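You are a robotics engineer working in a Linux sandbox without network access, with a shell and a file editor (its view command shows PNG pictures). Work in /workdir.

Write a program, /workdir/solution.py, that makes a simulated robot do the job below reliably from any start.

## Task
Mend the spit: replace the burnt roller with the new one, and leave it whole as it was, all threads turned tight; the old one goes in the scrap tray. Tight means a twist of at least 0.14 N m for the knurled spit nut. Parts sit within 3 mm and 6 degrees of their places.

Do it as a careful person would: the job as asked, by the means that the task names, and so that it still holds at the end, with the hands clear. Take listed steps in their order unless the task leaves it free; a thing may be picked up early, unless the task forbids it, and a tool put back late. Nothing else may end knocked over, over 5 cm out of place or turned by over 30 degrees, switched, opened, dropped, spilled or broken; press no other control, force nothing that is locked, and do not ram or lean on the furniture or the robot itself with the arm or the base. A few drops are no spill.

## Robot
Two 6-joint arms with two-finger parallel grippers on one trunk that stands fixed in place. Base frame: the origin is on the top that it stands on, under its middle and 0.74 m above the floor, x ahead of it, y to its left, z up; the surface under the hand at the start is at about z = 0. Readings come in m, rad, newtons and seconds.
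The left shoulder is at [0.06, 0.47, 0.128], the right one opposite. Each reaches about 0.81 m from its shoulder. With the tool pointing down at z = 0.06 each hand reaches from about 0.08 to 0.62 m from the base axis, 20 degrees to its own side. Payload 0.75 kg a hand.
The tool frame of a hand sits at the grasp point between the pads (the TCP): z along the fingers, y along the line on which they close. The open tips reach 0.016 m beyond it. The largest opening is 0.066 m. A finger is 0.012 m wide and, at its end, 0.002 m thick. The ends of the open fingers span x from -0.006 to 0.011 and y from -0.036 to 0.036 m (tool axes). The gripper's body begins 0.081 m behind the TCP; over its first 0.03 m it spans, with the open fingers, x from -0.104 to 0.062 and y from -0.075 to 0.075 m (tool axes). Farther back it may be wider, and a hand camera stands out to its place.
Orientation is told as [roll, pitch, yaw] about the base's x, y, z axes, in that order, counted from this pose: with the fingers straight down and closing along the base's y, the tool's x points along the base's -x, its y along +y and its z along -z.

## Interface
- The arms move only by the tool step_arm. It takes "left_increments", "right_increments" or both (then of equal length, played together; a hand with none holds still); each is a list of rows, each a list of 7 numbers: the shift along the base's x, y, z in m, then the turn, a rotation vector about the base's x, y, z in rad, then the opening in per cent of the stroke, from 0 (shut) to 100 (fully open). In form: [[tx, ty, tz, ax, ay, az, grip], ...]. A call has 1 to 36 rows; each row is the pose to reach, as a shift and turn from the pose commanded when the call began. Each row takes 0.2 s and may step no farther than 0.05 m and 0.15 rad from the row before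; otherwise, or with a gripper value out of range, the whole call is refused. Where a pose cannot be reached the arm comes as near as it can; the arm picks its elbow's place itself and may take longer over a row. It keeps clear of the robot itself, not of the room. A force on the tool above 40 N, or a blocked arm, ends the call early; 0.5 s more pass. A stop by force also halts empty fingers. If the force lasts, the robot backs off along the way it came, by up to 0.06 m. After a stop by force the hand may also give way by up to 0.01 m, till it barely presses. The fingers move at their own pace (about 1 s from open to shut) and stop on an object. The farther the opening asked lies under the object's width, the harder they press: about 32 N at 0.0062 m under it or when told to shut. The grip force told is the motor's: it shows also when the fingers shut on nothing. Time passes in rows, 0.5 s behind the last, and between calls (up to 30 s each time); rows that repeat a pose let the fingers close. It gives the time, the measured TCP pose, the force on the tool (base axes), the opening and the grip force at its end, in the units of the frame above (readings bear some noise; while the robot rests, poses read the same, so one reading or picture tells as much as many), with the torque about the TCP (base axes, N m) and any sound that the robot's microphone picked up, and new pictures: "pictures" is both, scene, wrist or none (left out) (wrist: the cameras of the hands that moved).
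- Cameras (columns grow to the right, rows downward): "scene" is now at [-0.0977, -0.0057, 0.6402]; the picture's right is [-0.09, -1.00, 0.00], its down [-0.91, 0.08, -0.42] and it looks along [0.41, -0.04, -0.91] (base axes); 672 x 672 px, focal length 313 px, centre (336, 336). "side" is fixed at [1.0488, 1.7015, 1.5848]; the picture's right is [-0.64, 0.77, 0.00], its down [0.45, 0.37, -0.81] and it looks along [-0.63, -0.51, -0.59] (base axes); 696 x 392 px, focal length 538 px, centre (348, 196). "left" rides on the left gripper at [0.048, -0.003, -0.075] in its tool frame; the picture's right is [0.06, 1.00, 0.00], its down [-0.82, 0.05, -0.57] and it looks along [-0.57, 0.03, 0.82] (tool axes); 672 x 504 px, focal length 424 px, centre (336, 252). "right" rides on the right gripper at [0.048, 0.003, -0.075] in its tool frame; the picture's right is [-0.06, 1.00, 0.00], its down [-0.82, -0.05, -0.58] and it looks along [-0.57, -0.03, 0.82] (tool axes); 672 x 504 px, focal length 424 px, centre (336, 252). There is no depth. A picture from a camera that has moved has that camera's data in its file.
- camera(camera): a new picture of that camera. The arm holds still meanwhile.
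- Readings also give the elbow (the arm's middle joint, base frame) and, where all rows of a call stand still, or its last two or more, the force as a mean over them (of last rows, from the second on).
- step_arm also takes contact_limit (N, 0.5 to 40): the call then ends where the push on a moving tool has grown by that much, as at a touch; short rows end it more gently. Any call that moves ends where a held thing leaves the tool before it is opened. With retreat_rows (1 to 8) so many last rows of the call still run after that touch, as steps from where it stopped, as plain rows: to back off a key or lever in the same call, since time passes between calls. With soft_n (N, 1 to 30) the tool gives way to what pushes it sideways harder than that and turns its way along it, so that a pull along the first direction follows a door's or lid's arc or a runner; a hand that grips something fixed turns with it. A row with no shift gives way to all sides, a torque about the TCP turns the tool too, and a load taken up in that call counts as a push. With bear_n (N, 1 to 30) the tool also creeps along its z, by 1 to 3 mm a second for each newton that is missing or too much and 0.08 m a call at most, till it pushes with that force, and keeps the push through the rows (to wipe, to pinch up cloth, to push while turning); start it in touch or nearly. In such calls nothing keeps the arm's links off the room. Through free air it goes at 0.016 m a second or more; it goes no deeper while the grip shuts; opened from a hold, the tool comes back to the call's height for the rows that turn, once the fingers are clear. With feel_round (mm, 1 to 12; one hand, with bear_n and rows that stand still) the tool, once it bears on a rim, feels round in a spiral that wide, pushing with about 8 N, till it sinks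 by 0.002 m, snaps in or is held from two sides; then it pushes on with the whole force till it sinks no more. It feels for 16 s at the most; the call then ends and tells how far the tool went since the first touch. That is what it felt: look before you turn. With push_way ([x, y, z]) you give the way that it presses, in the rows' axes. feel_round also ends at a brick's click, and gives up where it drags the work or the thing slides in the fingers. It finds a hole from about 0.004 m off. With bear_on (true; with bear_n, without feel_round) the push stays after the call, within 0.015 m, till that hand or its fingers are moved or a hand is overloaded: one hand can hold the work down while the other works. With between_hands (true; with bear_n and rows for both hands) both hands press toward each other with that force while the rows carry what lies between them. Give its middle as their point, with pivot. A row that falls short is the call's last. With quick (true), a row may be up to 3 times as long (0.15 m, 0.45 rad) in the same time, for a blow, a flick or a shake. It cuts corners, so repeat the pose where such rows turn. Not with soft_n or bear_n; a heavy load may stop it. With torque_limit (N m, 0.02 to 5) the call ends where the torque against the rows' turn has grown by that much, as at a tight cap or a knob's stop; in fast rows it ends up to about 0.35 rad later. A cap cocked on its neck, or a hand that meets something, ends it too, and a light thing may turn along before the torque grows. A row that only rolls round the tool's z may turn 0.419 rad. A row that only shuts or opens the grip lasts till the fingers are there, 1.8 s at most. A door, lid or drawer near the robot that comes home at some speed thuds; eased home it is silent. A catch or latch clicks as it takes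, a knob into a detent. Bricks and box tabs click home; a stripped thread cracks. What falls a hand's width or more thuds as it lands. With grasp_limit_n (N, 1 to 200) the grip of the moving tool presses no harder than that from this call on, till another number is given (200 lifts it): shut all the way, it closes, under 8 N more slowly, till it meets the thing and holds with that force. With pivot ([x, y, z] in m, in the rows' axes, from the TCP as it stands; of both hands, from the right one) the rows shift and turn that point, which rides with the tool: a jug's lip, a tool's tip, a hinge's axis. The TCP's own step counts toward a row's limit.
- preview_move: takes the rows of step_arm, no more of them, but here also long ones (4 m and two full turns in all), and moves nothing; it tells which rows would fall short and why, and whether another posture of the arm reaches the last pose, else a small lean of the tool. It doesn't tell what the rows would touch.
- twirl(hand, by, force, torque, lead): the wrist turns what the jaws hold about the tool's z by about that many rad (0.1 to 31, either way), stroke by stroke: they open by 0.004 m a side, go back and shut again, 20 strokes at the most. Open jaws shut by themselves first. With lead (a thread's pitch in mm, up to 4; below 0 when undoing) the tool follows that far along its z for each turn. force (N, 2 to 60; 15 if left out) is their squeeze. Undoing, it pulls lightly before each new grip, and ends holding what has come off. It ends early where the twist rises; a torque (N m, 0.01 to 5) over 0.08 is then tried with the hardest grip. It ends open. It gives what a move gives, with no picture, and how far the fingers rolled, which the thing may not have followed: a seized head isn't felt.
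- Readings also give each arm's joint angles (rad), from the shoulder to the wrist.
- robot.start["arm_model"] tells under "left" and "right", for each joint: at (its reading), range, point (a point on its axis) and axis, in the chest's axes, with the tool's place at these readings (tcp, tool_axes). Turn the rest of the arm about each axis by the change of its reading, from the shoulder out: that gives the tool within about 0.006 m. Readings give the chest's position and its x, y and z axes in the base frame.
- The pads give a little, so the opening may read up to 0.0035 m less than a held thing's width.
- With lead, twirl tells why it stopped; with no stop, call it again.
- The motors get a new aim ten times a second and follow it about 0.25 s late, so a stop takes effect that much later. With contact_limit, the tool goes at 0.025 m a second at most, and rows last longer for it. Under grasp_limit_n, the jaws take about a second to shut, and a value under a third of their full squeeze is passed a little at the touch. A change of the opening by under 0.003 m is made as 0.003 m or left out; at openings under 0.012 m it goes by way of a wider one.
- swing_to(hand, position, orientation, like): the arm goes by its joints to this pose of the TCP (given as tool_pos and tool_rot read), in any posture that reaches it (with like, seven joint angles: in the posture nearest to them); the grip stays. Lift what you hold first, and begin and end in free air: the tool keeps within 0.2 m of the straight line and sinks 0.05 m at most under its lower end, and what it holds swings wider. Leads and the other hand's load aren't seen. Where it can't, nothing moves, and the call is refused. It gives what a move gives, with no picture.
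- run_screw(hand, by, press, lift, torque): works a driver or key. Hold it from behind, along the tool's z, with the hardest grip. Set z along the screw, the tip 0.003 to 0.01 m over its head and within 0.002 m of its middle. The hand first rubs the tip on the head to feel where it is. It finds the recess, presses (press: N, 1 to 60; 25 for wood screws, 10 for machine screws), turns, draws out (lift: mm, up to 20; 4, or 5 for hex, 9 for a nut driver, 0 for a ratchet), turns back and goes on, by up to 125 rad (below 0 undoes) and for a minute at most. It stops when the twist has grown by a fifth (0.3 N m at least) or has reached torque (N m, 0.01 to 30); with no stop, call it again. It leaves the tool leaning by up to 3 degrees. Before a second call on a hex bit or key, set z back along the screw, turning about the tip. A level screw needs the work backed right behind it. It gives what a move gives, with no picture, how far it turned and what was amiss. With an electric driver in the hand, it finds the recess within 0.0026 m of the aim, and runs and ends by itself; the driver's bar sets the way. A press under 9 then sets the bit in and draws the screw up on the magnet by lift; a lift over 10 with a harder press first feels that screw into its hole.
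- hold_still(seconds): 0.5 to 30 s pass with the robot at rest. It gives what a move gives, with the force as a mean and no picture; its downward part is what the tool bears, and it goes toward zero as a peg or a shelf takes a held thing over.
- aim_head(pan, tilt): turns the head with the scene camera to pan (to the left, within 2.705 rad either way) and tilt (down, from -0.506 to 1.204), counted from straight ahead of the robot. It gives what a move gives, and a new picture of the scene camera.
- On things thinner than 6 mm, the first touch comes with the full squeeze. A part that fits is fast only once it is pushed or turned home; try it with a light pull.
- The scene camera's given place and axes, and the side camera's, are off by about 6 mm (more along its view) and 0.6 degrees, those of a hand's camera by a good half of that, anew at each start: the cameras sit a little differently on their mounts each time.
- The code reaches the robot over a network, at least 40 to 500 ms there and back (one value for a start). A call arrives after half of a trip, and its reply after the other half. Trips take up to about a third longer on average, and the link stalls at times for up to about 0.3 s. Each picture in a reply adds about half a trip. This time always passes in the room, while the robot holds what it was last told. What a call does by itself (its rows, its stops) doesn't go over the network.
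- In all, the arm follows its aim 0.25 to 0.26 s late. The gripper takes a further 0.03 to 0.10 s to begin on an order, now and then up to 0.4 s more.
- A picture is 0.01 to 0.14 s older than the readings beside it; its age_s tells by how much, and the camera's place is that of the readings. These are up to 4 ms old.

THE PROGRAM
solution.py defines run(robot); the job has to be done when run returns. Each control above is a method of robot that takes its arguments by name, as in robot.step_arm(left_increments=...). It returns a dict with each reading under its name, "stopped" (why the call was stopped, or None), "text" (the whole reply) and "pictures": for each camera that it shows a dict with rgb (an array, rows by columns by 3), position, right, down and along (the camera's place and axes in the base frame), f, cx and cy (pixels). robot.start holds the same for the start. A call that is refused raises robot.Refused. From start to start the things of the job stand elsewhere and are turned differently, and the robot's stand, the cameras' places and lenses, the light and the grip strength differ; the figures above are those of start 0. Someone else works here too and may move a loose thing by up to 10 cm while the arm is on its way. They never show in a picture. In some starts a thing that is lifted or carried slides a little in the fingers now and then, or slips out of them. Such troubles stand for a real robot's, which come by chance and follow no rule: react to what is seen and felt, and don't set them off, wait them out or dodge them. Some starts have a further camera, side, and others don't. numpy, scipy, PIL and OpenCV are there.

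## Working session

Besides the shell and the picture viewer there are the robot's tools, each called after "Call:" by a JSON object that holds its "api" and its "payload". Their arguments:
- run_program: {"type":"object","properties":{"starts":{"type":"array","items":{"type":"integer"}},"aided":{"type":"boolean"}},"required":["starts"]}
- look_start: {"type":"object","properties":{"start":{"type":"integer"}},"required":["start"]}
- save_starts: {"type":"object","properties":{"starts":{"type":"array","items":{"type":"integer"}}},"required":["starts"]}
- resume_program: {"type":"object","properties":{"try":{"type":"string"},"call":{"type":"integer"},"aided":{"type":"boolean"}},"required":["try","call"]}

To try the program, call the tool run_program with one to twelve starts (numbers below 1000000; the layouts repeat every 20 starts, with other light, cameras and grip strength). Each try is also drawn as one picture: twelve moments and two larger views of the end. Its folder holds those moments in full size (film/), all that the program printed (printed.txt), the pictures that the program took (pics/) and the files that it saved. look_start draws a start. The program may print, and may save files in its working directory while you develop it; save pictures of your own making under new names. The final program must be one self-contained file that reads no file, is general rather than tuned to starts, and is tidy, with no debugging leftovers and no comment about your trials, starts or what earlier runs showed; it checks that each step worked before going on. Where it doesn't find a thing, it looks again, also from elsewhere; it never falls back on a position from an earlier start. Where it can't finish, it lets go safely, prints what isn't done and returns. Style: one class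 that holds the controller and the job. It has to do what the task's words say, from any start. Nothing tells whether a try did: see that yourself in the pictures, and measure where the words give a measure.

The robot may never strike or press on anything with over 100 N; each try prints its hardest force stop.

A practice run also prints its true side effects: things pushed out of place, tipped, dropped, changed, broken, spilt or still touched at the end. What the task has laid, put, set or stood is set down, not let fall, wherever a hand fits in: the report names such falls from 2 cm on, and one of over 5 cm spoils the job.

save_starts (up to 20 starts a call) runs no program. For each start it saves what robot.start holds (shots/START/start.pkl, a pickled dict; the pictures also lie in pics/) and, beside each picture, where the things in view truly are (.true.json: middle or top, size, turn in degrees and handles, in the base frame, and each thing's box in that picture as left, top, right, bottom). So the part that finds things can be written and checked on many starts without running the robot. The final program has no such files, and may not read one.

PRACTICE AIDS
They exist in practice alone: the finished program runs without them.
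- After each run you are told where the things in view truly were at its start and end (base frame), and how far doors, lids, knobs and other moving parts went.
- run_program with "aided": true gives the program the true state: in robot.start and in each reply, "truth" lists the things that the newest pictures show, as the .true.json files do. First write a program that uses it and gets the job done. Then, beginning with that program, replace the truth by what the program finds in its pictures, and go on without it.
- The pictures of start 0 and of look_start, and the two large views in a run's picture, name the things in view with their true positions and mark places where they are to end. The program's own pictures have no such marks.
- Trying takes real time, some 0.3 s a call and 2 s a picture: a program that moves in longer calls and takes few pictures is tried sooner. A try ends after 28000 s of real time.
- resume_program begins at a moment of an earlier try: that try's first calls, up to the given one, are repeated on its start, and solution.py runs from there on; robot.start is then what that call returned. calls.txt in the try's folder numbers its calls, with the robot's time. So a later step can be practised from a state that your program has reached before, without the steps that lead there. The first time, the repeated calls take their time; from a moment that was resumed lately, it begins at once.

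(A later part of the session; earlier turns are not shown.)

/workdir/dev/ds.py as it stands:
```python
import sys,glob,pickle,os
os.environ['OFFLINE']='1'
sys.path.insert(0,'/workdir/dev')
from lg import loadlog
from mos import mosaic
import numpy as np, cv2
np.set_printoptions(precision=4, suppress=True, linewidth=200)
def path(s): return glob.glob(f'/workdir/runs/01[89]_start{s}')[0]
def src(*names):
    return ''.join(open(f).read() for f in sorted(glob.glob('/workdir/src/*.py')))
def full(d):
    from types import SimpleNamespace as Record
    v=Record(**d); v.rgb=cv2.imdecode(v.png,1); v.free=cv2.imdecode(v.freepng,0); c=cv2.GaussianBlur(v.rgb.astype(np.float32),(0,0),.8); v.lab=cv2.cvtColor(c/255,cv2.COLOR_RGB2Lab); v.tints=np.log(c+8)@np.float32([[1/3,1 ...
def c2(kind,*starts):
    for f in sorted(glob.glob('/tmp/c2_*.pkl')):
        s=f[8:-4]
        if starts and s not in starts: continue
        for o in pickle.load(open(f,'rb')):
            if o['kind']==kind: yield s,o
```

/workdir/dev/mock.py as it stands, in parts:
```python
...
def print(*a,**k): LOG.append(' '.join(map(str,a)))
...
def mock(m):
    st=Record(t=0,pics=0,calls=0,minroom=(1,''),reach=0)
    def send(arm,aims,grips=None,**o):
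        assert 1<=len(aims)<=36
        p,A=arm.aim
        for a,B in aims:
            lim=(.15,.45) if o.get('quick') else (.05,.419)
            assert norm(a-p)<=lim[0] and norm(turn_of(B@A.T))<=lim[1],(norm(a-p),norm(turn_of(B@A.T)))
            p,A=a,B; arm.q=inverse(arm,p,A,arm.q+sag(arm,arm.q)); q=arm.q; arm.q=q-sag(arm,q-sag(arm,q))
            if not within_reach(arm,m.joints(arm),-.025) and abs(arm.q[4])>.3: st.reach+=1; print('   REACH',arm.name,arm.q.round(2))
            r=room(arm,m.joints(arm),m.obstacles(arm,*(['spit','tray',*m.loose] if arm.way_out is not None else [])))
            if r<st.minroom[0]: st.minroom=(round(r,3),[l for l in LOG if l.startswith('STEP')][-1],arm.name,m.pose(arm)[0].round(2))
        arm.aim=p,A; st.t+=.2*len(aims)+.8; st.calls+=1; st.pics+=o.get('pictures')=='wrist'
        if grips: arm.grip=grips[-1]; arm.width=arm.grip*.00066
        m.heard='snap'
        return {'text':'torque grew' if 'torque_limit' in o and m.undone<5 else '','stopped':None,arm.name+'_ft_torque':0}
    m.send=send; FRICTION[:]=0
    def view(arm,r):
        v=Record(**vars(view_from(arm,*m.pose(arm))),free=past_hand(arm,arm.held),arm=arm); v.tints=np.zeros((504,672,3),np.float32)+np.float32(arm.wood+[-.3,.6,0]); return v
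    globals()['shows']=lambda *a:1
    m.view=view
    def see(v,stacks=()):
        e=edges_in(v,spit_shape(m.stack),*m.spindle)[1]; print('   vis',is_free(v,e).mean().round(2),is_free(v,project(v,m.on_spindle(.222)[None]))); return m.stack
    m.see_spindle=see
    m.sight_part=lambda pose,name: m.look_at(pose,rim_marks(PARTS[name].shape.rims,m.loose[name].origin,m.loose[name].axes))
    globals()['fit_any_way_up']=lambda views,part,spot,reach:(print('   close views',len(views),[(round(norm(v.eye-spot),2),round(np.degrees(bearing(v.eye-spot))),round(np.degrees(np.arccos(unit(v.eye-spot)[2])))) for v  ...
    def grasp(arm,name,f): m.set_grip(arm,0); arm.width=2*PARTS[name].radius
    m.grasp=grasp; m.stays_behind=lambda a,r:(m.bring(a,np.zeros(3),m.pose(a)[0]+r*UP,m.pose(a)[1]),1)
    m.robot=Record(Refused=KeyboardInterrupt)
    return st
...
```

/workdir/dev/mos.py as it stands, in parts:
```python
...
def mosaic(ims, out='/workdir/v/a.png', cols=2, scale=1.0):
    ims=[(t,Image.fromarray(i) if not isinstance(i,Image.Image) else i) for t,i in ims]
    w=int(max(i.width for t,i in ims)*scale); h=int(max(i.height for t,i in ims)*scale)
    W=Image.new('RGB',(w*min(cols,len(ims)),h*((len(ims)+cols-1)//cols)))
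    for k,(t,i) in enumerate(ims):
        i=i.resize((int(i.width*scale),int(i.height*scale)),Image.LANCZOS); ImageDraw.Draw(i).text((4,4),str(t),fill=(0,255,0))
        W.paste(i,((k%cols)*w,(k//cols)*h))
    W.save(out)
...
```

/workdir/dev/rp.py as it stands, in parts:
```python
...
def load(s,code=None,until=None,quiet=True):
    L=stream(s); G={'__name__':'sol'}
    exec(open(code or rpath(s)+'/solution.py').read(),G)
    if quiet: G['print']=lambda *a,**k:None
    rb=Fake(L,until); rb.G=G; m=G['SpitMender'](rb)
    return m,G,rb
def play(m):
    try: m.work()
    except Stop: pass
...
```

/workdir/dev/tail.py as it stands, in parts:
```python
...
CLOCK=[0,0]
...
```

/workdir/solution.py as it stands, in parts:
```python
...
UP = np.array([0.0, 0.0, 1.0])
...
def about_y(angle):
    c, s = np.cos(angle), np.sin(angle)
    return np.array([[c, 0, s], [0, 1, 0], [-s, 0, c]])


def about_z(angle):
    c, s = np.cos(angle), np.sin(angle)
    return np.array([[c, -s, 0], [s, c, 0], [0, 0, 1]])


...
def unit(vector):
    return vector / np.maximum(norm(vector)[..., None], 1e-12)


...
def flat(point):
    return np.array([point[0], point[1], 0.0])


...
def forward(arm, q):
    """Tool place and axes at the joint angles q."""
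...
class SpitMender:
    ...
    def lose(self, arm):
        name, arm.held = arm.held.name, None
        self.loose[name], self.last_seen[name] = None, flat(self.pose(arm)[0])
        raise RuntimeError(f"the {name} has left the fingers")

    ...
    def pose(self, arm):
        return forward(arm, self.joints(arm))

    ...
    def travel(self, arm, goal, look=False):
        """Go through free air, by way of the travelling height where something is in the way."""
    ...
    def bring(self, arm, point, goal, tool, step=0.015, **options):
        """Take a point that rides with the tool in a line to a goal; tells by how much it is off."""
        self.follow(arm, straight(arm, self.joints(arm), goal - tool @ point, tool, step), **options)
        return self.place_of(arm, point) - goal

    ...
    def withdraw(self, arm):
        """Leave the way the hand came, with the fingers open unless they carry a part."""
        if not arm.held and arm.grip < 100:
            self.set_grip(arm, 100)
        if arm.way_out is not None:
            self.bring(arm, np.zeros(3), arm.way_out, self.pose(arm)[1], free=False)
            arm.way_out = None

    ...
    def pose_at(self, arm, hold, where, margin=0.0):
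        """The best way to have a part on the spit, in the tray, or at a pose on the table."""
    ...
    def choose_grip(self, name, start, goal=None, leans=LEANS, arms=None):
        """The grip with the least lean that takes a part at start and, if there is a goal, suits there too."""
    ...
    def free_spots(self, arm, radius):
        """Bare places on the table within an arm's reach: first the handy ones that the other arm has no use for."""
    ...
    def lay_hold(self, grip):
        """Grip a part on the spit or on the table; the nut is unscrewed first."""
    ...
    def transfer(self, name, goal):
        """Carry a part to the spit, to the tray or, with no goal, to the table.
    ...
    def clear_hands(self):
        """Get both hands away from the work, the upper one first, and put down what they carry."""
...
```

```bash
cd /workdir/dev && sed -i "s/globals()\['shows'\]=lambda \*a:1/globals()['shows']=lambda *a:sys._getframe(1).f_code.co_name!='park'/" mock.py && python mock.py 100 120 | cut -c1-230
cat > tail_drill.py <<'EOF'

MAX_SETBACKS=30
Plain=SpitMender
class SpitMender(Plain):
    """drop the cap and the nut again and again, and stand them up"""
    left=None
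    def let_fall(s,arm):
        s.send(arm,[arm.aim]*3,[min(100,arm.width/.00066+18)]*3,quick=True); s.robot.hold_still(seconds=1); s.lose(arm)
    def take_readings(s,r):
        if r.get('truth'): s.truth=r['truth']
        Plain.take_readings(s,r)
    def examine(s,name):
        try: Plain.examine(s,name)
        finally: print('   TRUTH',[{k:v for k,v in t.items() if k!='box'} for t in getattr(s,'truth',[]) if name.split()[0] in t['name']])
    def drop(s,name):
        mode=s.left[name].pop(0); print('DROP',name,mode); builtins.print('DROP',name,mode)
        if mode=='move':
            t=s.loose[name]; t.origin=t.origin+.05*unit(flat(t.origin-s.spindle[0])); return s.transfer(name,None)
        grip=s.choose_grip(name,s.loose[name]); s.lay_hold(grip); arm=grip.arm; s.withdraw(arm); rng=np.random.default_rng(CLOCK[0])
        for h,tilt in {'tilt':[(.04,1.25),(.055,1.25),(.07,1.0)],'high':[(.22,0.),(.2,.3)],'mid':[(.1,.3)]}[mode]:
            for spot in rng.permutation(s.free_spots(arm,.045)[:25]):
                for yaw in rng.permutation(8)*np.pi/4:
                    rest=Record(origin=spot+h*UP,axes=about_z(yaw)@about_y(tilt)); pose=s.pose_at(arm,arm.held,rest,0.02)
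                    if pose:
                        s.travel(arm,pose.off); arm.way_out=forward(arm,pose.off)[0]; s.bring(arm,np.zeros(3),*forward(arm,pose.at)); s.let_fall(arm)
        print('no drop place')
    def next_step(s):
        step=Plain.next_step(s)
        if s.left is None: s.left={'cap':['move','tilt','high','mid'],'nut':['move','tilt','high']}; s.tries=0
        if step[0].__name__ in('survey','locate','examine','locate_tray','locate_spit'):
            s.tries+=1
            if step[0].__name__=='locate' and s.tries>8: return None
            return step
        for name in('cap','nut'):
            t=s.loose.get(name)
            if t and (t.axes[2,2]<.9 or not s.choose_grip(name,t)):
                s.tries+=1
                return (s.transfer,name,'spit') if s.tries<16 else None
            if t and s.left[name]:
                print('UPRIGHT',name,s.tries); builtins.print('UPRIGHT',name,s.tries); s.tries=0
                return s.drop,name
        return None if 'nut' in s.loose else step
    def work(s):
        for count in range(120):
            try:
                s.clear_hands(); step=s.next_step()
                if not step: print('FINISH',s.tries); builtins.print('FINISH',s.tries,s.left); return
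                print("STEP", step[0].__name__, step[1:]); step[0](*step[1:])
            except (RuntimeError,s.robot.Refused) as trouble:
                print("Setback:",trouble)
                if 'no free place' in str(trouble): return
EOF
cd .. && cat src/*.py dev/tail.py dev/tail_drill.py > solution.py && python -m py_compile solution.py
```

```text
100 True t 558 pics 59 reach 6 room (np.float64(-0.013), "STEP transfer ('disc', 'spit')", 'right', array([ 0.14, -0.09,  0.25])) cpu 3 r6 r6 r6 r6 r6 l9 l6 r6 r6 r6 r6 r6 r6 []
101 True t 506 pics 53 reach 4 room (np.float64(-0.013), "STEP transfer ('disc', 'spit')", 'left', array([0.14, 0.05, 0.25])) cpu 2 l9 l9 l9 l9 l9 l9 l9 l9 l9 l9 l9 []
102 True t 516 pics 53 reach 6 room (np.float64(-0.013), "STEP transfer ('disc', 'spit')", 'right', array([ 0.19, -0.04,  0.25])) cpu 3 l15 r0 r0 r0 r0 r0 r0 r0 r0 r0 l18 []
103 True t 496 pics 53 reach 8 room (np.float64(-0.013), "STEP transfer ('disc', 'spit')", 'left', array([0.22, 0.02, 0.25])) cpu 2 l0 l0 l0 l3 l3 l3 l3 l0 l0 l0 l0 []
104 True t 506 pics 53 reach 9 room (np.float64(-0.013), "STEP transfer ('disc', 'spit')", 'left', array([ 0.2 , -0.  ,  0.25])) cpu 2 l6 l6 l6 l6 l6 l9 l9 l6 l6 l6 l6 []
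105 True t 505 pics 53 reach 3 room (np.float64(-0.013), "STEP transfer ('disc', 'spit')", 'right', array([ 0.19, -0.  ,  0.25])) cpu 2 r0 r0 r0 r3 l9 l9 r6 r0 r0 r0 r0 []
106 True t 502 pics 53 reach 6 room (np.float64(-0.013), "STEP transfer ('disc', 'spit')", 'left', array([0.13, 0.11, 0.25])) cpu 3 l12 l12 l12 l12 l12 l12 l12 l12 l12 l12 l12 []
107 True t 494 pics 53 reach 3 room (np.float64(-0.013), "STEP transfer ('disc', 'spit')", 'left', array([0.26, 0.09, 0.25])) cpu 2 l0 l0 l0 l0 l0 l0 l0 l0 l0 l0 l0 []
108 True t 497 pics 53 reach 4 room (np.float64(-0.013), "STEP transfer ('disc', 'spit')", 'right', array([ 0.32, -0.06,  0.25])) cpu 2 r0 r0 r0 r6 r6 r6 r6 r0 r0 r0 r0 []
109 True t 502 pics 53 reach 3 room (np.float64(-0.013), "STEP transfer ('disc', 'spit')", 'right', array([ 0.18, -0.01,  0.25])) cpu 2 r0 r0 r0 r0 l9 l12 r3 r3 r3 r0 r3 []
110 True t 537 pics 56 reach 1 room (np.float64(-0.013), "STEP transfer ('disc', 'spit')", 'right', array([ 0.11, -0.09,  0.26])) cpu 4 r15 r15 r15 r15 r18 l6 r15 r15 r15 r15 r15 r15 []
111 True t 510 pics 53 reach 1 room (np.float64(-0.013), "STEP transfer ('disc', 'spit')", 'right', array([ 0.2 , -0.01,  0.25])) cpu 2 r0 r0 r0 r0 l12 l12 r3 r0 r0 r0 r0 []
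112 True t 546 pics 59 reach 2 room (np.float64(-0.013), "STEP transfer ('disc', 'spit')", 'right', array([ 0.16, -0.06,  0.25])) cpu 4 r0 r0 r0 r0 r0 l9 l0 r22 r3 r3 r3 r0 r3 []
113 True t 496 pics 53 reach 6 room (np.float64(-0.013), "STEP transfer ('disc', 'spit')", 'left', array([0.21, 0.04, 0.25])) cpu 2 l0 l0 l0 l0 l0 l0 l0 l0 l0 l0 l0 []
114 True t 535 pics 56 reach 2 room (np.float64(-0.013), "STEP transfer ('disc', 'spit')", 'right', array([ 0.14, -0.1 ,  0.25])) cpu 4 r9 r9 r9 r9 r12 l18 r22 r9 r9 r9 r9 r9 []
115 True t 501 pics 53 reach 3 room (np.float64(-0.013), "STEP transfer ('disc', 'spit')", 'left', array([0.14, 0.11, 0.25])) cpu 3 l6 l6 l6 l6 l6 l9 l9 l9 l9 l6 l9 []
116 True t 496 pics 53 reach 2 room (np.float64(-0.013), "STEP transfer ('disc', 'spit')", 'left', array([0.17, 0.13, 0.25])) cpu 2 l0 l0 l0 l0 l0 l0 l0 l0 l0 l0 l0 []
117 True t 556 pics 59 reach 5 room (np.float64(-0.013), "STEP transfer ('disc', 'spit')", 'right', array([ 0.16, -0.07,  0.25])) cpu 4 r9 r9 r9 r9 r9 l0 l0 r15 r9 r9 r9 r9 r9 []
118 True t 557 pics 59 reach 2 room (np.float64(-0.013), "STEP transfer ('disc', 'spit')", 'right', array([ 0.13, -0.12,  0.25])) cpu 3 r9 r9 r9 r9 r9 l0 l22 r12 r12 r12 r12 r9 r12 []
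119 True t 500 pics 53 reach 8 room (np.float64(-0.013), "STEP transfer ('disc', 'spit')", 'left', array([0.2 , 0.02, 0.25])) cpu 2 l0 l0 l0 l0 l0 l3 l3 l3 l3 l0 l3 []
```

Call:
{"api": "run_program", "payload": {"starts": [183,184,190,191,196,185], "aided": true}}

```text
start 183: the program ran to its end; ended at 826 s after 331 calls; force stops 0; side effects: none; picture: runs/024_start183/film.png
truly, at the start (base frame, m): spit stand middle [0.211, 0.019, 0.03], turned 63.0 degrees; spit spindle middle [0.211, 0.019, 0.121], turned 63.0 degrees; large roller middle [0.211, 0.019, 0.109], turned 63.0 degrees; new roller middle [0.158, 0.295, 0.026], turned 161.0 degrees; small roller middle [0.211, 0.019, 0.173], turned 63.0 degrees; end disc middle [0.211, 0.019, 0.193], turned 63.0 degrees; knurled spit nut middle [0.211, 0.019, 0.205], turned 63.0 degrees; spit end cap middle [0.211, 0.019, 0.225], turned 63.0 degrees; burnt roller middle [0.211, 0.019, 0.141], turned 63.0 degrees; cone spit scrap top [0.34, 0.194, 0.004], turned 43.0 degrees; scrap tray middle [0.34, 0.194, 0.018], turned 43.0 degrees; roller board middle [0.167, 0.266, 0.01], turned 35.0 degrees
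truly, at the end (base frame, m): spit stand middle [0.211, 0.019, 0.03], turned 63.0 degrees; spit spindle middle [0.211, 0.019, 0.121], turned 65.0 degrees; large roller middle [0.211, 0.019, 0.109], turned 65.0 degrees; new roller middle [0.158, 0.295, 0.026], turned 161.0 degrees; small roller middle [0.211, 0.019, 0.173], turned 65.0 degrees; end disc middle [0.211, 0.019, 0.193], turned 65.0 degrees; knurled spit nut middle [0.196, -0.22, 0.007], turned -142.0 degrees; spit end cap middle [0.319, -0.088, 0.012], turned 88.0 degrees; burnt roller middle [0.211, 0.019, 0.141], turned 65.0 degrees; cone spit scrap top [0.34, 0.194, 0.004], turned 43.0 degrees; roller board middle [0.167, 0.266, 0.01], turned 35.0 degrees; scrap tray middle [0.34, 0.194, 0.018], turned 43.0 degrees
UPRIGHT cap 2
DROP cap move
[48] Setback: the cap isn't where it was
UPRIGHT cap 2
DROP cap tilt
[67] Setback: the cap has left the fingers
UPRIGHT cap 3
DROP cap high
[101] Setback: the cap has left the fingers
UPRIGHT cap 2
DROP cap mid
[121] Setback: the cap has left the fingers
UPRIGHT nut 5
DROP nut move
[235] Setback: the nut isn't where it was
UPRIGHT nut 2
DROP nut tilt
[252] Setback: the nut has left the fingers
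UPRIGHT nut 7
DROP nut high
[321] Setback: the nut has left the fingers
FINISH 2 {'cap': [], 'nut': []}

start 184: the program ran to its end; ended at 342 s after 125 calls; force stops 0; side effects: cone spit tip on the floor; picture: runs/024_start184/film.png
truly, at the start (base frame, m): spit stand middle [0.202, -0.003, 0.03], turned 0.0 degrees; spit spindle middle [0.202, -0.003, 0.121], turned 0.0 degrees; large roller middle [0.202, -0.003, 0.109], turned 0.0 degrees; new roller middle [0.224, 0.246, 0.026], turned 26.0 degrees; small roller middle [0.202, -0.003, 0.173], turned 0.0 degrees; end disc middle [0.202, -0.003, 0.193], turned 0.0 degrees; knurled spit nut middle [0.202, -0.003, 0.205], turned 0.0 degrees; spit end cap middle [0.202, -0.003, 0.225], turned 0.0 degrees; burnt roller middle [0.202, -0.003, 0.141], turned 0.0 degrees; cone spit scrap top [0.318, 0.177, 0.004], turned 45.0 degrees; scrap tray middle [0.318, 0.177, 0.018], turned 45.0 degrees; roller board middle [0.175, 0.24, 0.01], turned 69.0 degrees
truly, at the end (base frame, m): spit stand middle [0.202, -0.003, 0.03], turned 0.0 degrees; spit spindle middle [0.202, -0.003, 0.121], turned 0.0 degrees; large roller middle [0.202, -0.003, 0.109], turned 0.0 degrees; new roller middle [0.224, 0.246, 0.026], turned 26.0 degrees; small roller middle [0.202, -0.003, 0.173], turned 1.0 degrees; end disc middle [0.202, -0.003, 0.193], turned 1.0 degrees; knurled spit nut middle [0.202, -0.003, 0.205], turned 0.0 degrees; spit end cap middle [0.656, -0.262, -0.731], turned -89.0 degrees; burnt roller middle [0.202, -0.003, 0.141], turned 1.0 degrees; cone spit scrap top [0.318, 0.177, 0.004], turned 45.0 degrees; scrap tray middle [0.318, 0.177, 0.018], turned 45.0 degrees; roller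 board middle [0.175, 0.24, 0.01], turned 69.0 degrees; cone spit leaflet middle [-0.152, 0.137, 0.133], turned 40.0 degrees
UPRIGHT cap 2
DROP cap move
[47] Setback: the cap isn't where it was
UPRIGHT cap 2
DROP cap tilt
[64] Setback: the cap has left the fingers
[91] Setback: the cap isn't to be seen
[121] Setback: the cap isn't where it was
[125] Setback: the cap is out of reach
[125] Setback: the cap is out of reach
[125] Setback: the cap is out of reach
[125] Setback: the cap is out of reach
[125] Setback: the cap is out of reach
[125] Setback: the cap is out of reach
[125] Setback: the cap is out of reach
[125] Setback: the cap is out of reach
[125] Setback: the cap is out of reach
[125] Setback: the cap is out of reach
FINISH 16 {'cap': ['high', 'mid'], 'nut': ['move', 'tilt', 'high']}

start 190: the program ran to its end; ended at 413 s after 151 calls; force stops 0; side effects: cone spit tip on the floor; picture: runs/024_start190/film.png
truly, at the start (base frame, m): spit stand middle [0.117, -0.088, 0.03], turned 54.0 degrees; spit spindle middle [0.117, -0.088, 0.121], turned 54.0 degrees; large roller middle [0.117, -0.088, 0.109], turned 54.0 degrees; new roller middle [0.117, 0.216, 0.023], turned 81.0 degrees; small roller middle [0.117, -0.088, 0.173], turned 54.0 degrees; end disc middle [0.117, -0.088, 0.193], turned 54.0 degrees; knurled spit nut middle [0.117, -0.088, 0.205], turned 54.0 degrees; spit end cap middle [0.117, -0.088, 0.225], turned 54.0 degrees; burnt roller middle [0.117, -0.088, 0.141], turned 54.0 degrees; cone spit scrap top [0.256, 0.113, 0.004], turned 46.0 degrees
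truly, at the end (base frame, m): spit stand middle [0.117, -0.088, 0.03], turned 54.0 degrees; spit spindle middle [0.117, -0.089, 0.121], turned 53.0 degrees; large roller middle [0.117, -0.089, 0.109], turned 53.0 degrees; new roller middle [0.117, 0.216, 0.023], turned 81.0 degrees; small roller middle [0.117, -0.089, 0.173], turned 53.0 degrees; end disc middle [0.117, -0.089, 0.193], turned 53.0 degrees; knurled spit nut middle [0.117, -0.089, 0.205], turned 53.0 degrees; burnt roller middle [0.117, -0.089, 0.141], turned 53.0 degrees; cone spit scrap top [0.256, 0.113, 0.004], turned 46.0 degrees; scrap tray middle [0.256, 0.113, 0.018], turned 46.0 degrees; roller board middle [0.105, 0.146, 0.01], turned 47.0 degrees
UPRIGHT cap 2
DROP cap move
[48] Setback: the cap isn't where it was
UPRIGHT cap 2
DROP cap tilt
[65] Setback: the cap has left the fingers
UPRIGHT cap 5
DROP cap high
[113] Setback: the cap has left the fingers
UPRIGHT cap 2
DROP cap mid
[132] Setback: the cap has left the fingers
[151] Setback: the cap is out of reach
[151] Setback: the cap is out of reach
[151] Setback: the cap is out of reach
[151] Setback: the cap is out of reach
[151] Setback: the cap is out of reach
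[151] Setback: the cap is out of reach
[151] Setback: the cap is out of reach
[151] Setback: the cap is out of reach
[151] Setback: the cap is out of reach
[151] Setback: the cap is out of reach
[151] Setback: the cap is out of reach
[151] Setback: the cap is out of reach
[151] Setback: the cap is out of reach
FINISH 16 {'cap': [], 'nut': ['move', 'tilt', 'high']}

start 191: the program ran to its end; ended at 246 s after 89 calls; force stops 0; side effects: cone spit tip on the floor; picture: runs/024_start191/film.png
truly, at the start (base frame, m): spit stand middle [0.193, -0.013, 0.03], turned 26.0 degrees; spit spindle middle [0.193, -0.013, 0.121], turned 26.0 degrees; large roller middle [0.193, -0.013, 0.109], turned 26.0 degrees; new roller middle [0.218, 0.324, 0.026], turned 137.0 degrees; small roller middle [0.193, -0.013, 0.173], turned 26.0 degrees; end disc middle [0.193, -0.013, 0.193], turned 26.0 degrees; knurled spit nut middle [0.193, -0.013, 0.205], turned 26.0 degrees; spit end cap middle [0.193, -0.013, 0.225], turned 26.0 degrees; burnt roller middle [0.193, -0.013, 0.141], turned 26.0 degrees; cone spit scrap top [0.336, 0.19, 0.004], turned 55.0 degrees; scrap tray middle [0.336, 0.19, 0.018], turned 55.0 degrees; roller board middle [0.196, 0.294, 0.01], turned 35.0 degrees
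truly, at the end (base frame, m): spit stand middle [0.193, -0.013, 0.03], turned 26.0 degrees; spit spindle middle [0.193, -0.014, 0.121], turned 26.0 degrees; large roller middle [0.193, -0.014, 0.109], turned 26.0 degrees; new roller middle [0.218, 0.324, 0.026], turned 137.0 degrees; small roller middle [0.193, -0.014, 0.173], turned 26.0 degrees; end disc middle [0.193, -0.014, 0.193], turned 26.0 degrees; knurled spit nut middle [0.193, -0.014, 0.205], turned 26.0 degrees; spit end cap middle [0.846, -0.634, -0.731], turned 50.0 degrees; burnt roller middle [0.193, -0.014, 0.141], turned 26.0 degrees; cone spit scrap top [0.336, 0.19, 0.004], turned 55.0 degrees; cone spit leaflet middle [-0.163, 0.179, 0.133], turned 44.0 degrees; scrap tray middle [0.336, 0.19, 0.018], turned 55.0 degrees; roller board middle [0.196, 0.294, 0.01], turned 35.0 degrees
UPRIGHT cap 2
DROP cap move
[47] Setback: the cap isn't where it was
UPRIGHT cap 2
DROP cap tilt
[65] Setback: the cap has left the fingers
[85] Setback: the cap isn't where it was
[89] Setback: the cap is out of reach
[89] Setback: the cap is out of reach
[89] Setback: the cap is out of reach
[89] Setback: the cap is out of reach
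[89] Setback: the cap is out of reach
[89] Setback: the cap is out of reach
[89] Setback: the cap is out of reach
[89] Setback: the cap is out of reach
[89] Setback: the cap is out of reach
[89] Setback: the cap is out of reach
[89] Setback: the cap is out of reach
FINISH 16 {'cap': ['high', 'mid'], 'nut': ['move', 'tilt', 'high']}

start 196: the program ran to its end; ended at 372 s after 147 calls; force stops 0; side effects: none; picture: runs/024_start196/film.png
truly, at the start (base frame, m): spit stand middle [0.168, 0.129, 0.03], turned 82.0 degrees; spit spindle middle [0.168, 0.129, 0.121], turned 82.0 degrees; large roller middle [0.168, 0.129, 0.109], turned 82.0 degrees; new roller middle [0.301, 0.305, 0.023], turned 63.0 degrees; small roller middle [0.168, 0.129, 0.173], turned 82.0 degrees; burnt roller middle [0.168, 0.129, 0.141], turned 82.0 degrees; cone spit scrap top [0.402, 0.255, 0.004], turned 51.0 degrees; roller board middle [0.256, 0.35, 0.01], turned 60.0 degrees; scrap tray middle [0.402, 0.255, 0.018], turned 51.0 degrees
truly, at the end (base frame, m): spit stand middle [0.168, 0.129, 0.03], turned 82.0 degrees; spit spindle middle [0.168, 0.129, 0.121], turned 82.0 degrees; large roller middle [0.168, 0.129, 0.109], turned 82.0 degrees; new roller middle [0.301, 0.305, 0.023], turned 63.0 degrees; small roller middle [0.169, 0.129, 0.173], turned 81.0 degrees; spit end cap middle [0.491, 0.165, 0.009], turned -39.0 degrees; burnt roller middle [0.169, 0.129, 0.141], turned 81.0 degrees; cone spit scrap top [0.402, 0.255, 0.004], turned 51.0 degrees; scrap tray middle [0.402, 0.255, 0.018], turned 51.0 degrees; roller board middle [0.256, 0.35, 0.01], turned 60.0 degrees; plate board middle [0.293, 0.216, -0.177], turned 45.0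 degrees
UPRIGHT cap 2
DROP cap move
[49] Setback: the cap isn't where it was
UPRIGHT cap 2
DROP cap tilt
[67] Setback: the cap has left the fingers
UPRIGHT cap 5
DROP cap high
[116] Setback: the cap has left the fingers
UPRIGHT cap 2
DROP cap mid
[137] Setback: the cap has left the fingers
[147] Setback: the cap is out of reach
[147] Setback: the cap is out of reach
[147] Setback: the cap is out of reach
[147] Setback: the cap is out of reach
[147] Setback: the cap is out of reach
[147] Setback: the cap is out of reach
[147] Setback: the cap is out of reach
[147] Setback: the cap is out of reach
[147] Setback: the cap is out of reach
[147] Setback: the cap is out of reach
[147] Setback: the cap is out of reach
[147] Setback: the cap is out of reach
[147] Setback: the cap is out of reach
FINISH 16 {'cap': [], 'nut': ['move', 'tilt', 'high']}

start 185: the program ran to its end; ended at 767 s after 282 calls; force stops 0; side effects: none; picture: runs/024_start185/film.png
truly, at the start (base frame, m): spit stand middle [0.195, -0.008, 0.03], turned -3.0 degrees; spit spindle middle [0.195, -0.008, 0.121], turned -3.0 degrees; large roller middle [0.195, -0.008, 0.109], turned -3.0 degrees; new roller middle [0.15, 0.299, 0.026], turned -46.0 degrees; small roller middle [0.195, -0.008, 0.173], turned -3.0 degrees; end disc middle [0.195, -0.008, 0.193], turned -3.0 degrees; knurled spit nut middle [0.195, -0.008, 0.205], turned -3.0 degrees; spit end cap middle [0.195, -0.008, 0.225], turned -3.0 degrees; burnt roller middle [0.195, -0.008, 0.141], turned -3.0 degrees; cone spit scrap top [0.331, 0.234, 0.004], turned 45.0 degrees; scrap tray middle [0.331, 0.234, 0.018], turned 45.0 degrees; roller board middle [0.176, 0.261, 0.01], turned 44.0 degrees
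truly, at the end (base frame, m): spit stand middle [0.195, -0.008, 0.03], turned -3.0 degrees; spit spindle middle [0.195, -0.008, 0.121], turned -3.0 degrees; large roller middle [0.195, -0.008, 0.109], turned -2.0 degrees; new roller middle [0.15, 0.299, 0.026], turned -46.0 degrees; small roller middle [0.196, -0.008, 0.173], turned -1.0 degrees; end disc middle [0.196, -0.008, 0.193], turned -1.0 degrees; knurled spit nut middle [0.322, -0.137, 0.007], turned 71.0 degrees; spit end cap middle [0.222, -0.158, 0.012], turned -28.0 degrees; burnt roller middle [0.196, -0.008, 0.141], turned -1.0 degrees; cone spit scrap top [0.331, 0.234, 0.004], turned 45.0 degrees; scrap tray middle [0.331, 0.234, 0.018], turned 45.0 degrees; roller board middle [0.176, 0.261, 0.01], turned 44.0 degrees
[31] Setback: the spit doesn't show as expected
UPRIGHT cap 3
DROP cap move
[63] Setback: the cap isn't where it was
UPRIGHT cap 2
DROP cap tilt
[81] Setback: the cap has left the fingers
UPRIGHT cap 3
DROP cap high
[112] Setback: the cap has left the fingers
UPRIGHT cap 2
DROP cap mid
[131] Setback: the cap has left the fingers
UPRIGHT nut 3
DROP nut move
[221] Setback: the nut isn't where it was
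UPRIGHT nut 2
DROP nut tilt
[239] Setback: the nut has left the fingers
UPRIGHT nut 3
DROP nut high
[272] Setback: the nut has left the fingers
FINISH 2 {'cap': [], 'nut': []}
```

```bash
cd /workdir && for s in 183 184 185 190 191 196; do echo "== $s"; grep -h "ways up\|DROP\|part \|TRUTH" runs/024_start$s/dbg.txt | grep -A2 "ways up" | grep -v "^--" | cut -c1-250 | sed 's/\s\+/ /g' | awk '/ways up/{printf "%s", $0; next} /part/{sub(/^\[[0-9 ]*\]/,""); printf " | %s", $0; next} /TRUTH/{match($0,/centre[^]]*]/); printf " | %s\n", substr($0,RSTART,RLENGTH)}'; done; grep -m1 TRUTH runs/024_start183/dbg.txt
```

```text
== 183
[24 66] ways up {0: 218, 20: -9, 100: -71, 180: -97} |  part new roller 0.89 1.0 [161.87 293.39 10.93] [2.15 0.29 6.9 ] [0. 0. 1.] | centre': [0.158, 0.295, 0.026]
[56 158] ways up {0: 51, 20: 4, 80: -12, 100: -5, 120: -17, 140: -7} |  part cap 0.94 1.0 [200.31 157.47 -0.59] [ 0.73 -3.95 -2.42] [0. 0.02 1. ] | centre': [0.194, 0.161, 0.012]
[77 223] ways up {0: -8, 20: -2, 80: 62, 100: -9, 120: -2, 140: -2} |  part cap 0.85 1.0 [308.02 417.18 7.75] [ 1.38 -3.29 -2.6 ] [0.93 0.37 0. ] | centre': [0.315, 0.421, 0.009]
[111 306] ways up {0: 62, 20: -1, 80: -8, 100: -7, 120: -12, 140: 3} |  part cap 0.94 1.0 [299.23 399.96 -1.17] [ 1.67 -4.02 -2.6 ] [0. 0.01 1. ] | centre': [0.294, 0.401, 0.012]
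[131 357] ways up {0: -5, 20: -10, 80: 55, 100: -20, 120: -10, 140: -6} |  part cap 0.89 1.0 [365.12 17.47 5.84] [21.53 11.31 -5.2 ] [-0.79 -0.61 0.01] | centre': [0.352, 0.009, 0.009]
[150 403] ways up {0: -5, 20: 1, 80: 53, 100: -10, 120: -1, 140: 0} |  part cap 0.81 1.0 [315.97 -85.76 6.97] [ 1.99 2.84 -0.31] [1. 0.01 0. ] | centre': [0.322, -0.087, 0.009]
[243 597] ways up {0: 113, 20: 1, 80: -26, 100: -41, 180: 58} |  part nut 0.86 1.0 [198.38 158.59 1.95] [ 1.34 -1.75 -2.57] [-0.01 -0.01 1. ] | centre': [0.194, 0.16, 0.007]
[262 653] ways up {0: -23, 20: -17, 80: 53, 100: 133, 180: -41} |  part nut 0.98 1.0 [388.32 35.3 13.67] [-0.2 -0.83 -1.49] [ 0.4 0.92 -0.02] | centre': [0.386, 0.041, 0.013]
[279 694] ways up {0: -25, 20: -15, 80: 136, 100: 118, 180: -39} |  part nut 0.92 1.0 [340.33 68.56 14.17] [ 0.65 -1.35 1.16] [-0.02 -1. 0.02] | centre': [0.335, 0.062, 0.013]
[300 750] ways up {0: -41, 20: -34, 80: 77, 100: 133, 180: -40} |  part nut 0.91 1.0 [ 187.39 -133.19 14.28] [-0.16 0.26 0.27] [ 1. -0.01 0.01] | centre': [0.191, -0.134, 0.013]
[331 826] ways up {0: 127, 20: -9, 80: -40, 100: -38, 180: 68} |  part nut 0.88 1.0 [ 198.08 -219.97 2.38] [-1.96 0.57 1.76] [-0.01 0. 1. ] | centre': [0.196, -0.22, 0.007]
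== 184
[24 67] ways up {0: 165, 20: -4, 100: -49, 180: -57} |  part new roller 0.94 1.0 [216.97 247.89 9.58] [ 0.8 -8.02 5.93] [-0. 0.01 1. ] | centre': [0.224, 0.246, 0.026]
[55 154] ways up {0: 69, 20: 0, 80: -5, 100: -21, 120: -10, 140: -5} |  part cap 0.94 1.0 [ 270.96 -140.58 -0.89] [ 1.24 -0.11 -2.57] [-0. -0. 1.] | centre': [0.27, -0.143, 0.012]
[121 330] ways up {0: -23, 20: -18, 80: -25, 100: -18, 120: -28, 140: -13} |  part cap 0.42 1.0 [-4.52 72.62 20.85] [ 6.62 5.51 10.8 ] [-0.54 -0.54 -0.65] | centre': [0.656, -0.262, -0.731]
== 185
[24 74] ways up {0: 159, 20: -53, 100: -32, 180: -99} |  part new roller 0.91 1.0 [143.47 302.02 6.39] [ -2.66 -13.4 5.98] [0.01 0.01 1. ] | centre': [0.15, 0.299, 0.026]
[71 222] ways up {0: 62, 20: -1, 80: -2, 100: -6, 120: -3, 140: 1} |  part cap 0.97 1.0 [ 214.18 -160.11 -0.29] [-0.79 -0.25 -2.14] [0. 0. 1.] | centre': [0.221, -0.159, 0.012]
[91 287] ways up {0: -2, 20: 1, 80: 7, 100: 64, 120: 11, 140: 1} |  part cap 0.92 1.0 [ 383.26 -208.65 9.62] [ 1.51 0.76 -1.72] [-1. 0.06 0.03] | centre': [0.378, -0.205, 0.009]
[122 370] ways up {0: 60, 20: -4, 80: -8, 100: -3, 120: -1, 140: 5} |  part cap 0.94 1.0 [ 343.86 -162.44 -0.47] [-0.27 -1.36 -2.68] [0. 0. 1.] | centre': [0.351, -0.16, 0.012]
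[141 421] ways up {0: -3, 20: 10, 80: 75, 100: 3, 120: 0, 140: -1} |  part cap 0.91 1.0 [429.17 9.95 8.93] [ 0.9 2.09 -1.85] [-0.5 -0.87 -0.01] | centre': [0.428, 0.003, 0.009]
[229 624] ways up {0: 154, 20: 8, 80: -26, 100: -40, 180: 81} |  part nut 0.98 1.0 [325.07 -91.18 2.12] [ 0.65 -1.1 0.35] [-0.01 0.01 1. ] | centre': [0.331, -0.089, 0.007]
[249 684] ways up {0: -21, 20: 2, 80: -12, 100: 166, 180: -36} |  part nut 0.91 1.0 [ 364.43 -142.08 14.71] [ 0.53 -0.23 -0.89] [ 0.66 -0.75 -0.01] | centre': [0.376, -0.146, 0.013]
[282 767] ways up {0: 161, 20: -4, 80: -25, 100: -41, 180: 78} |  part nut 1.0 1.0 [ 315.65 -139.69 1.9 ] [ 1. -0.11 -0.47] [-0. 0.01 1. ] | centre': [0.322, -0.137, 0.007]
== 190
[23 64] ways up {0: -50, 20: 210, 100: -67, 180: -49} |  part new roller 0.89 1.0 [113.7 211.03 9.41] [-1.67 0.4 -0.13] [0.24 0.27 0.93] | centre': [0.117, 0.216, 0.023]
[56 159] ways up {0: 48, 20: 0, 80: -12, 100: -23, 120: -6, 140: -14} |  part cap 0.91 1.0 [ 215.53 -208.46 -0.9 ] [-1.2 2.69 -2.51] [ 0. -0. 1.] | centre': [0.217, -0.209, 0.012]
[75 227] ways up {0: -5, 20: -5, 80: 65, 100: -11, 120: -3, 140: -1} |  part cap 0.91 1.0 [ 296.51 -140.82 9.04] [ 0.36 -0.02 -1.37] [-0.72 -0.69 0. ] | centre': [0.288, -0.149, 0.009]
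[91 264] ways up {0: 5, 20: 1, 80: 74, 100: 10, 120: -6, 140: -5} |  part cap 0.92 1.0 [ 206.41 -210.2 7.55] [ 2.38 -0.11 -0.41] [1. 0. 0.] | centre': [0.217, -0.21, 0.009]
[123 341] ways up {0: 56, 20: 2, 80: -13, 100: -14, 120: 3, 140: -3} |  part cap 0.94 1.0 [ 234.01 -190.18 -0.21] [-1.15 0.1 -1.84] [0. 0.01 1. ] | centre': [0.235, -0.189, 0.012]
== 191
[24 69] ways up {0: 91, 20: -43, 100: -99, 180: -97} |  part new roller 0.89 1.0 [218.65 323.34 10.43] [-9.49 -9.83 7.61] [-0.01 0. 1. ] | centre': [0.218, 0.324, 0.026]
[55 156] ways up {0: 62, 20: 5, 80: -7, 100: -12, 120: -8, 140: -6} |  part cap 0.94 1.0 [ 319.66 -110.49 0.47] [-0.05 0.55 -1.5 ] [0.02 0.02 1. ] | centre': [0.316, -0.107, 0.012]
[85 235] ways up {0: -13, 20: -11, 80: -12, 100: -9, 120: -8, 140: -12} |  part cap 0.15 1.0 [-58.51 124. 20.38] [-9.31 19.63 -0.81] [ 0. -0.77 -0.64] | centre': [0.846, -0.634, -0.731]
== 196
[24 67] ways up {0: -38, 20: 220, 100: -58, 180: -77} |  part new roller 0.92 1.0 [297.48 308.55 8.3 ] [0.03 0.86 0.06] [ 0.3 -0.17 0.94] | centre': [0.301, 0.305, 0.023]
[57 156] ways up {0: 60, 20: -1, 80: -5, 100: -12, 120: -5, 140: -9} |  part cap 0.95 1.0 [319.5 86.1 -0.36] [ 1.28 0.57 -1.97] [-0.01 0.01 1. ] | centre': [0.316, 0.086, 0.012]
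[77 212] ways up {0: -4, 20: 1, 80: 5, 100: -4, 120: 62, 140: 1} |  part cap 0.89 1.0 [341.65 478.47 16.94] [ 0.31 -1.13 -2.26] [ 0.77 0.11 -0.63] | centre': [0.349, 0.48, 0.01]
[93 247] ways up {0: 1, 20: 11, 80: 66, 100: -2, 120: 1, 140: 9} |  part cap 0.93 1.0 [305.73 84.42 7.53] [-1.5 1.35 0.52] [1. 0. 0.02] | centre': [0.315, 0.083, 0.009]
[126 324] ways up {0: 60, 20: 2, 80: 4, 100: -11, 120: -4, 140: -9} |  part cap 1.0 1.0 [325.61 500.32 0.83] [ 0.24 0.12 -0.87] [-0.01 0.01 1. ] | centre': [0.324, 0.5, 0.012]
[147 372] ways up {0: -9, 20: -2, 80: 74, 100: -2, 120: -11, 140: -9} |  part cap 0.94 1.0 [486.6 156.32 8.27] [ 2.27 -0.69 -2.97] [0.62 0.78 0.02] | centre': [0.491, 0.165, 0.009]
[24 66]    TRUTH [{'name': 'new roller', 'centre': [0.158, 0.295, 0.026], 'size': [0.046, 0.046, 0.032], 'yaw': 161.0, 'tilt': 0, 'foot_top_z': [0.01, 0.042]}]
```

```bash
cd /workdir && grep -v "miss\|anchor" runs/024_start185/dbg.txt | cut -c1-200 | sed -n 8,34p; echo; grep -v "miss\|anchor" runs/024_start196/dbg.txt | cut -c1-200 | tail -42 | head -20; grep "cand\|Setback" runs/024_start191/dbg.txt | tail -28 | head -18 | cut -c1-200
```

```text
[19 47]    cand [0.22 0.6  0.  ] [0.51 0.   0.   0.  ] [0.81] [-0.    0.35  0.94] 11
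[19 47] STEP examine ('new roller',)
[24 74]    ways up {0: 159, 20: -53, 100: -32, 180: -99}
[24 74]    part new roller 0.91 1.0 [143.47 302.02   6.39] [ -2.66 -13.4    5.98] [0.01 0.01 1.  ]
[24 74]    TRUTH [{'name': 'new roller', 'centre': [0.15, 0.299, 0.026], 'size': [0.046, 0.046, 0.032], 'yaw': -46.0, 'tilt': 0, 'foot_top_z': [0.01, 0.042]}]
[24 74] STEP pull_cap ()
[24 74]    clamp left (-0.7259755624371617, array([-1.12,  0.27,  2.3 ,  0.52, -1.06, -0.27])) 0.03931867607016154
[24 74]    clamp right (-0.7032559817779049, array([ 1.1 ,  0.24,  2.36, -0.54, -1.09,  0.27])) 0.1772336818733402
[26 87]    shows dark 0.00390625 1.0
[26 87]    spindle 0.83 0.8 [74] [186.69  -4.59 228.68] [ 0.59 -0.15]
[29 92]    grasp burnt roller 0.0418
[30 94]    grip cap right 0.0 [1.29 0.46 0.91 0.   1.78 1.55]
[31 98]    shows dark 0.732421875 1.0
[31 98]    spindle 0.49 0.94 [-18, 10] [191.29 -11.42 226.12] [ 0.78 -1.12]
[31 98] Setback: the spit doesn't show as expected
[34 106] STEP locate_spit ()
[39 125] STEP pull_cap ()
[39 125]    clamp left (-0.7224569557387471, array([-1.12,  0.27,  2.3 ,  0.52, -1.06, -0.27])) 0.04666912644862348
[39 125]    clamp right (-0.7007260565507513, array([ 1.1 ,  0.24,  2.36, -0.54, -1.09,  0.27])) 0.10936603408098589
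[41 136]    shows dark 0.0458984375 1.0
[41 136]    spindle 0.79 0.86 [66] [186.49  -5.12 228.53] [ 0.39 -0.43]
[44 141]    grasp burnt roller 0.0418
[45 142]    grip cap right 0.0 [1.29 0.46 0.9  0.   1.78 1.55]
[46 146]    shows dark 0.73388671875 1.0
[46 146]    spindle 0.51 0.95 [49, 14] [193.07 -12.08 226.05] [ 1.14 -1.18]
[49 151]    grasp cap 0.0167
[50 153]    !! ['heard: pop']

[126 324] DROP cap mid
[126 324]    grip cap left 0.0 [ 0.12 -0.02  2.36 -0.02  0.8   0.13]
[127 329]    part cap 0.91 1.0 [326.1  500.18   0.6 ] [ 0.49 -0.14 -0.23] [-0.01  0.    1.  ]
[132 335]    grasp cap 0.0168
[136 343]    !! ['heard: thud']
[137 344] Setback: the cap has left the fingers
[139 348] STEP locate ('cap',)
[143 358]    cand [0.49 0.17 0.  ] [0.46 0.4  0.37 0.  ] [0.83 0.73 0.7 ] [ 0.7   0.71 -0.02] 9
[143 358]    cand [0.2  0.15 0.  ] [0.4 0.  0.  0. ] [] [-0.25 -0.24  0.94] 0
[143 358]    cand [0.33 0.27 0.  ] [0.23 0.17 0.16 0.  ] [0.61] [-0.23  0.23  0.95] 3
[143 358] STEP examine ('cap',)
[147 372]    ways up {0: -9, 20: -2, 80: 74, 100: -2, 120: -11, 140: -9}
[147 372]    part cap 0.94 1.0 [486.6  156.32   8.27] [ 2.27 -0.69 -2.97] [0.62 0.78 0.02]
[147 372]    TRUTH [{'name': 'spit end cap', 'centre': [0.491, 0.165, 0.009], 'size': [0.018, 0.018, 0.023], 'yaw': -39.0, 'tilt': 90, 'foot_top_z': [-0.001, 0.019]}]
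[147 372] STEP transfer ('cap', 'spit')
[147 372] Setback: the cap is out of reach
[147 372] STEP transfer ('cap', 'spit')
[147 372] Setback: the cap is out of reach
[147 372] STEP transfer ('cap', 'spit')
[147 372] Setback: the cap is out of reach
[71 193]    cand [-0.1   0.05  0.  ] [0.37 0.   0.   0.  ] [0.79] [-0.39 -0.92  0.  ] 6
[71 193]    cand [ 0.19 -0.1   0.  ] [0.22 0.19 0.17 0.  ] [0.64] [1.   0.01 0.01] 4
[76 208]    cand [-0.07 -0.41  0.  ] [0.34 0.27 0.19 0.17] [] [0.93 0.38 0.  ] 3
[76 208]    cand [ 0.16 -0.02  0.  ] [0.46 0.   0.   0.  ] [] [-0.92 -0.39 -0.01] 2
[76 208]    cand [-0.04  0.16  0.  ] [0.43 0.   0.   0.  ] [0.63] [0.   0.35 0.94] 3
[76 208]    cand [-0.03  0.1   0.  ] [0.43 0.   0.   0.  ] [0.75] [-0.3  -0.7  -0.64] 6
[76 208]    cand [-0.1   0.05  0.  ] [0.37 0.   0.   0.  ] [0.79] [-0.39 -0.92  0.  ] 6
[84 227]    cand [-0.03  0.1   0.  ] [0.36 0.36 0.13 0.  ] [0.81 0.7  0.67] [ 0.71 -0.29 -0.65] 6
[84 227]    cand [-0.07 -0.41  0.  ] [0.34 0.25 0.21 0.19] [] [ 0.    1.   -0.01] 1
[84 227]    cand [-0.09  0.04  0.  ] [0.37 0.25 0.   0.  ] [0.8] [-0.39 -0.92 -0.  ] 7
[84 227]    cand [ 0.19 -0.1   0.  ] [0.22 0.19 0.17 0.15] [0.64] [1.   0.01 0.01] 4
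[84 227]    cand [0.22 0.01 0.  ] [0.27 0.18 0.   0.  ] [] [ 0.92 -0.39 -0.  ] 2
[85 235] Setback: the cap isn't where it was
[89 245]    cand [-0.02  0.2   0.  ] [0.41 0.4  0.34 0.32] [0.68] [-0.01  0.34  0.94] 5
[89 245]    cand [-0.05  0.17  0.  ] [0.36 0.31 0.28 0.26] [0.75 0.73 0.65] [-0.01 -0.77 -0.64] 5
[89 245]    cand [-0.02 -0.07  0.  ] [0.3  0.26 0.17 0.  ] [0.68] [ 1. -0. -0.] 5
[89 245]    cand [-0.07  0.2   0.  ] [ 0.28  0.26  0.22 -0.03] [0.86 0.77] [-0.23  0.26  0.94] 9
[89 245] Setback: the cap is out of reach
```

```bash
cd /workdir/dev && cat mos.py | head -30; cat > t31.py <<'EOF'
from rp import *
np.set_printoptions(precision=2,suppress=True)
m,G,rb=load(185); see=m.see_spindle; ims=[]
def draw(v,fit,shape,col):
    im=v.rgb.copy()
    _,px,_=G['edges_in'](v,shape,fit.origin,fit.axes)
    for p in px: cv2.circle(im,tuple(np.round(p).astype(int)),1,col,-1)
    return im
def spy(v,stacks=()):
    o,A=m.spindle; sh=G['spit_shape'](m.stack)
    f=G['fit_spindle'](v,m.stack,G['flat'](o),A)
    ims.append((f'{rb.n} prior',draw(v,G['Record'](origin=G['flat'](o),axes=A),sh,(0,255,255)))); ims.append((f'{rb.n} {f.score:.2f}',draw(v,f,sh,(0,255,0))))
    return see(v,stacks)
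m.see_spindle=spy; rb.until=47; play(m)
mosaic([ims[i] for i in(0,2,6,1,3,7)],cols=3,scale=.85)
EOF
python t31.py; grep calibrate ../runs/024_start*/dbg.txt
```

```text
import sys, pickle
from PIL import Image, ImageDraw
def load(run): 
    import glob
    return pickle.load(open(glob.glob(f'/workdir/runs/{int(run):03d}_*/log.pkl')[0],'rb'))
def mosaic(ims, out='/workdir/v/a.png', cols=2, scale=1.0):
    ims=[(t,Image.fromarray(i) if not isinstance(i,Image.Image) else i) for t,i in ims]
    w=int(max(i.width for t,i in ims)*scale); h=int(max(i.height for t,i in ims)*scale)
    W=Image.new('RGB',(w*min(cols,len(ims)),h*((len(ims)+cols-1)//cols)))
    for k,(t,i) in enumerate(ims):
        i=i.resize((int(i.width*scale),int(i.height*scale)),Image.LANCZOS); ImageDraw.Draw(i).text((4,4),str(t),fill=(0,255,0))
        W.paste(i,((k%cols)*w,(k//cols)*h))
    W.save(out)
if __name__=='__main__':
    L=load(sys.argv[1]); cam=sys.argv[2]; idx=[int(x) for x in sys.argv[3].split(',')]
    mosaic([(i,L[i][2]['pictures'][cam]['rgb']) for i in idx], cols=int(sys.argv[4]) if len(sys.argv)>4 else 2, scale=float(sys.argv[5]) if len(sys.argv)>5 else 1)
../runs/024_start183/dbg.txt:[19 44] calibrate 13 13 [0.97, 0.97] [0.22 0.02 1.1 ] [ 0.6  0.3 -0.3 -0.7 -0.6 -1.1] [-1.2  0.2 -0.4  1.1  0.6  2.3]
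../runs/024_start184/dbg.txt:[19 43] calibrate 12 11 [0.98, 0.96] [ 0.2  -0.    0.02] [ 1.2  0.3 -0.1  0.4  3.7  1.8] [ 0.3 -0.   0.1  0.6 -1.1 -2.1]
../runs/024_start185/dbg.txt:[19 47] calibrate 12 12 [1.0, 1.0] [ 0.19 -0.01 -0.06] [-0.1 -0.7  1.5 -0.2  0.1 -3.3] [-0.3 -0.1  0.2 -0.6  2.4 -0.3]
../runs/024_start190/dbg.txt:[18 41] calibrate 13 13 [0.96, 0.91] [ 0.12 -0.09  0.93] [ 0.7 -0.3 -0.3 -1.3  0.8  3. ] [ 0.1  0.3 -0.4 -1.2  1.1  0.4]
../runs/024_start191/dbg.txt:[19 42] calibrate 12 12 [0.98, 0.99] [ 0.2  -0.01  0.45] [ 2.  -0.5 -0.  -3.6  0.7 -2.9] [-0.1  0.4 -0.5 -1.5  0.3 -1.4]
../runs/024_start196/dbg.txt:[19 41] calibrate 12 12 [1.0, 0.94] [0.17 0.13 1.43] [ 0.6 -0.   0.  -1.4 -0.4 -3.5] [-0.9  0.2 -0.6  1.   1.6 -1.4]
```

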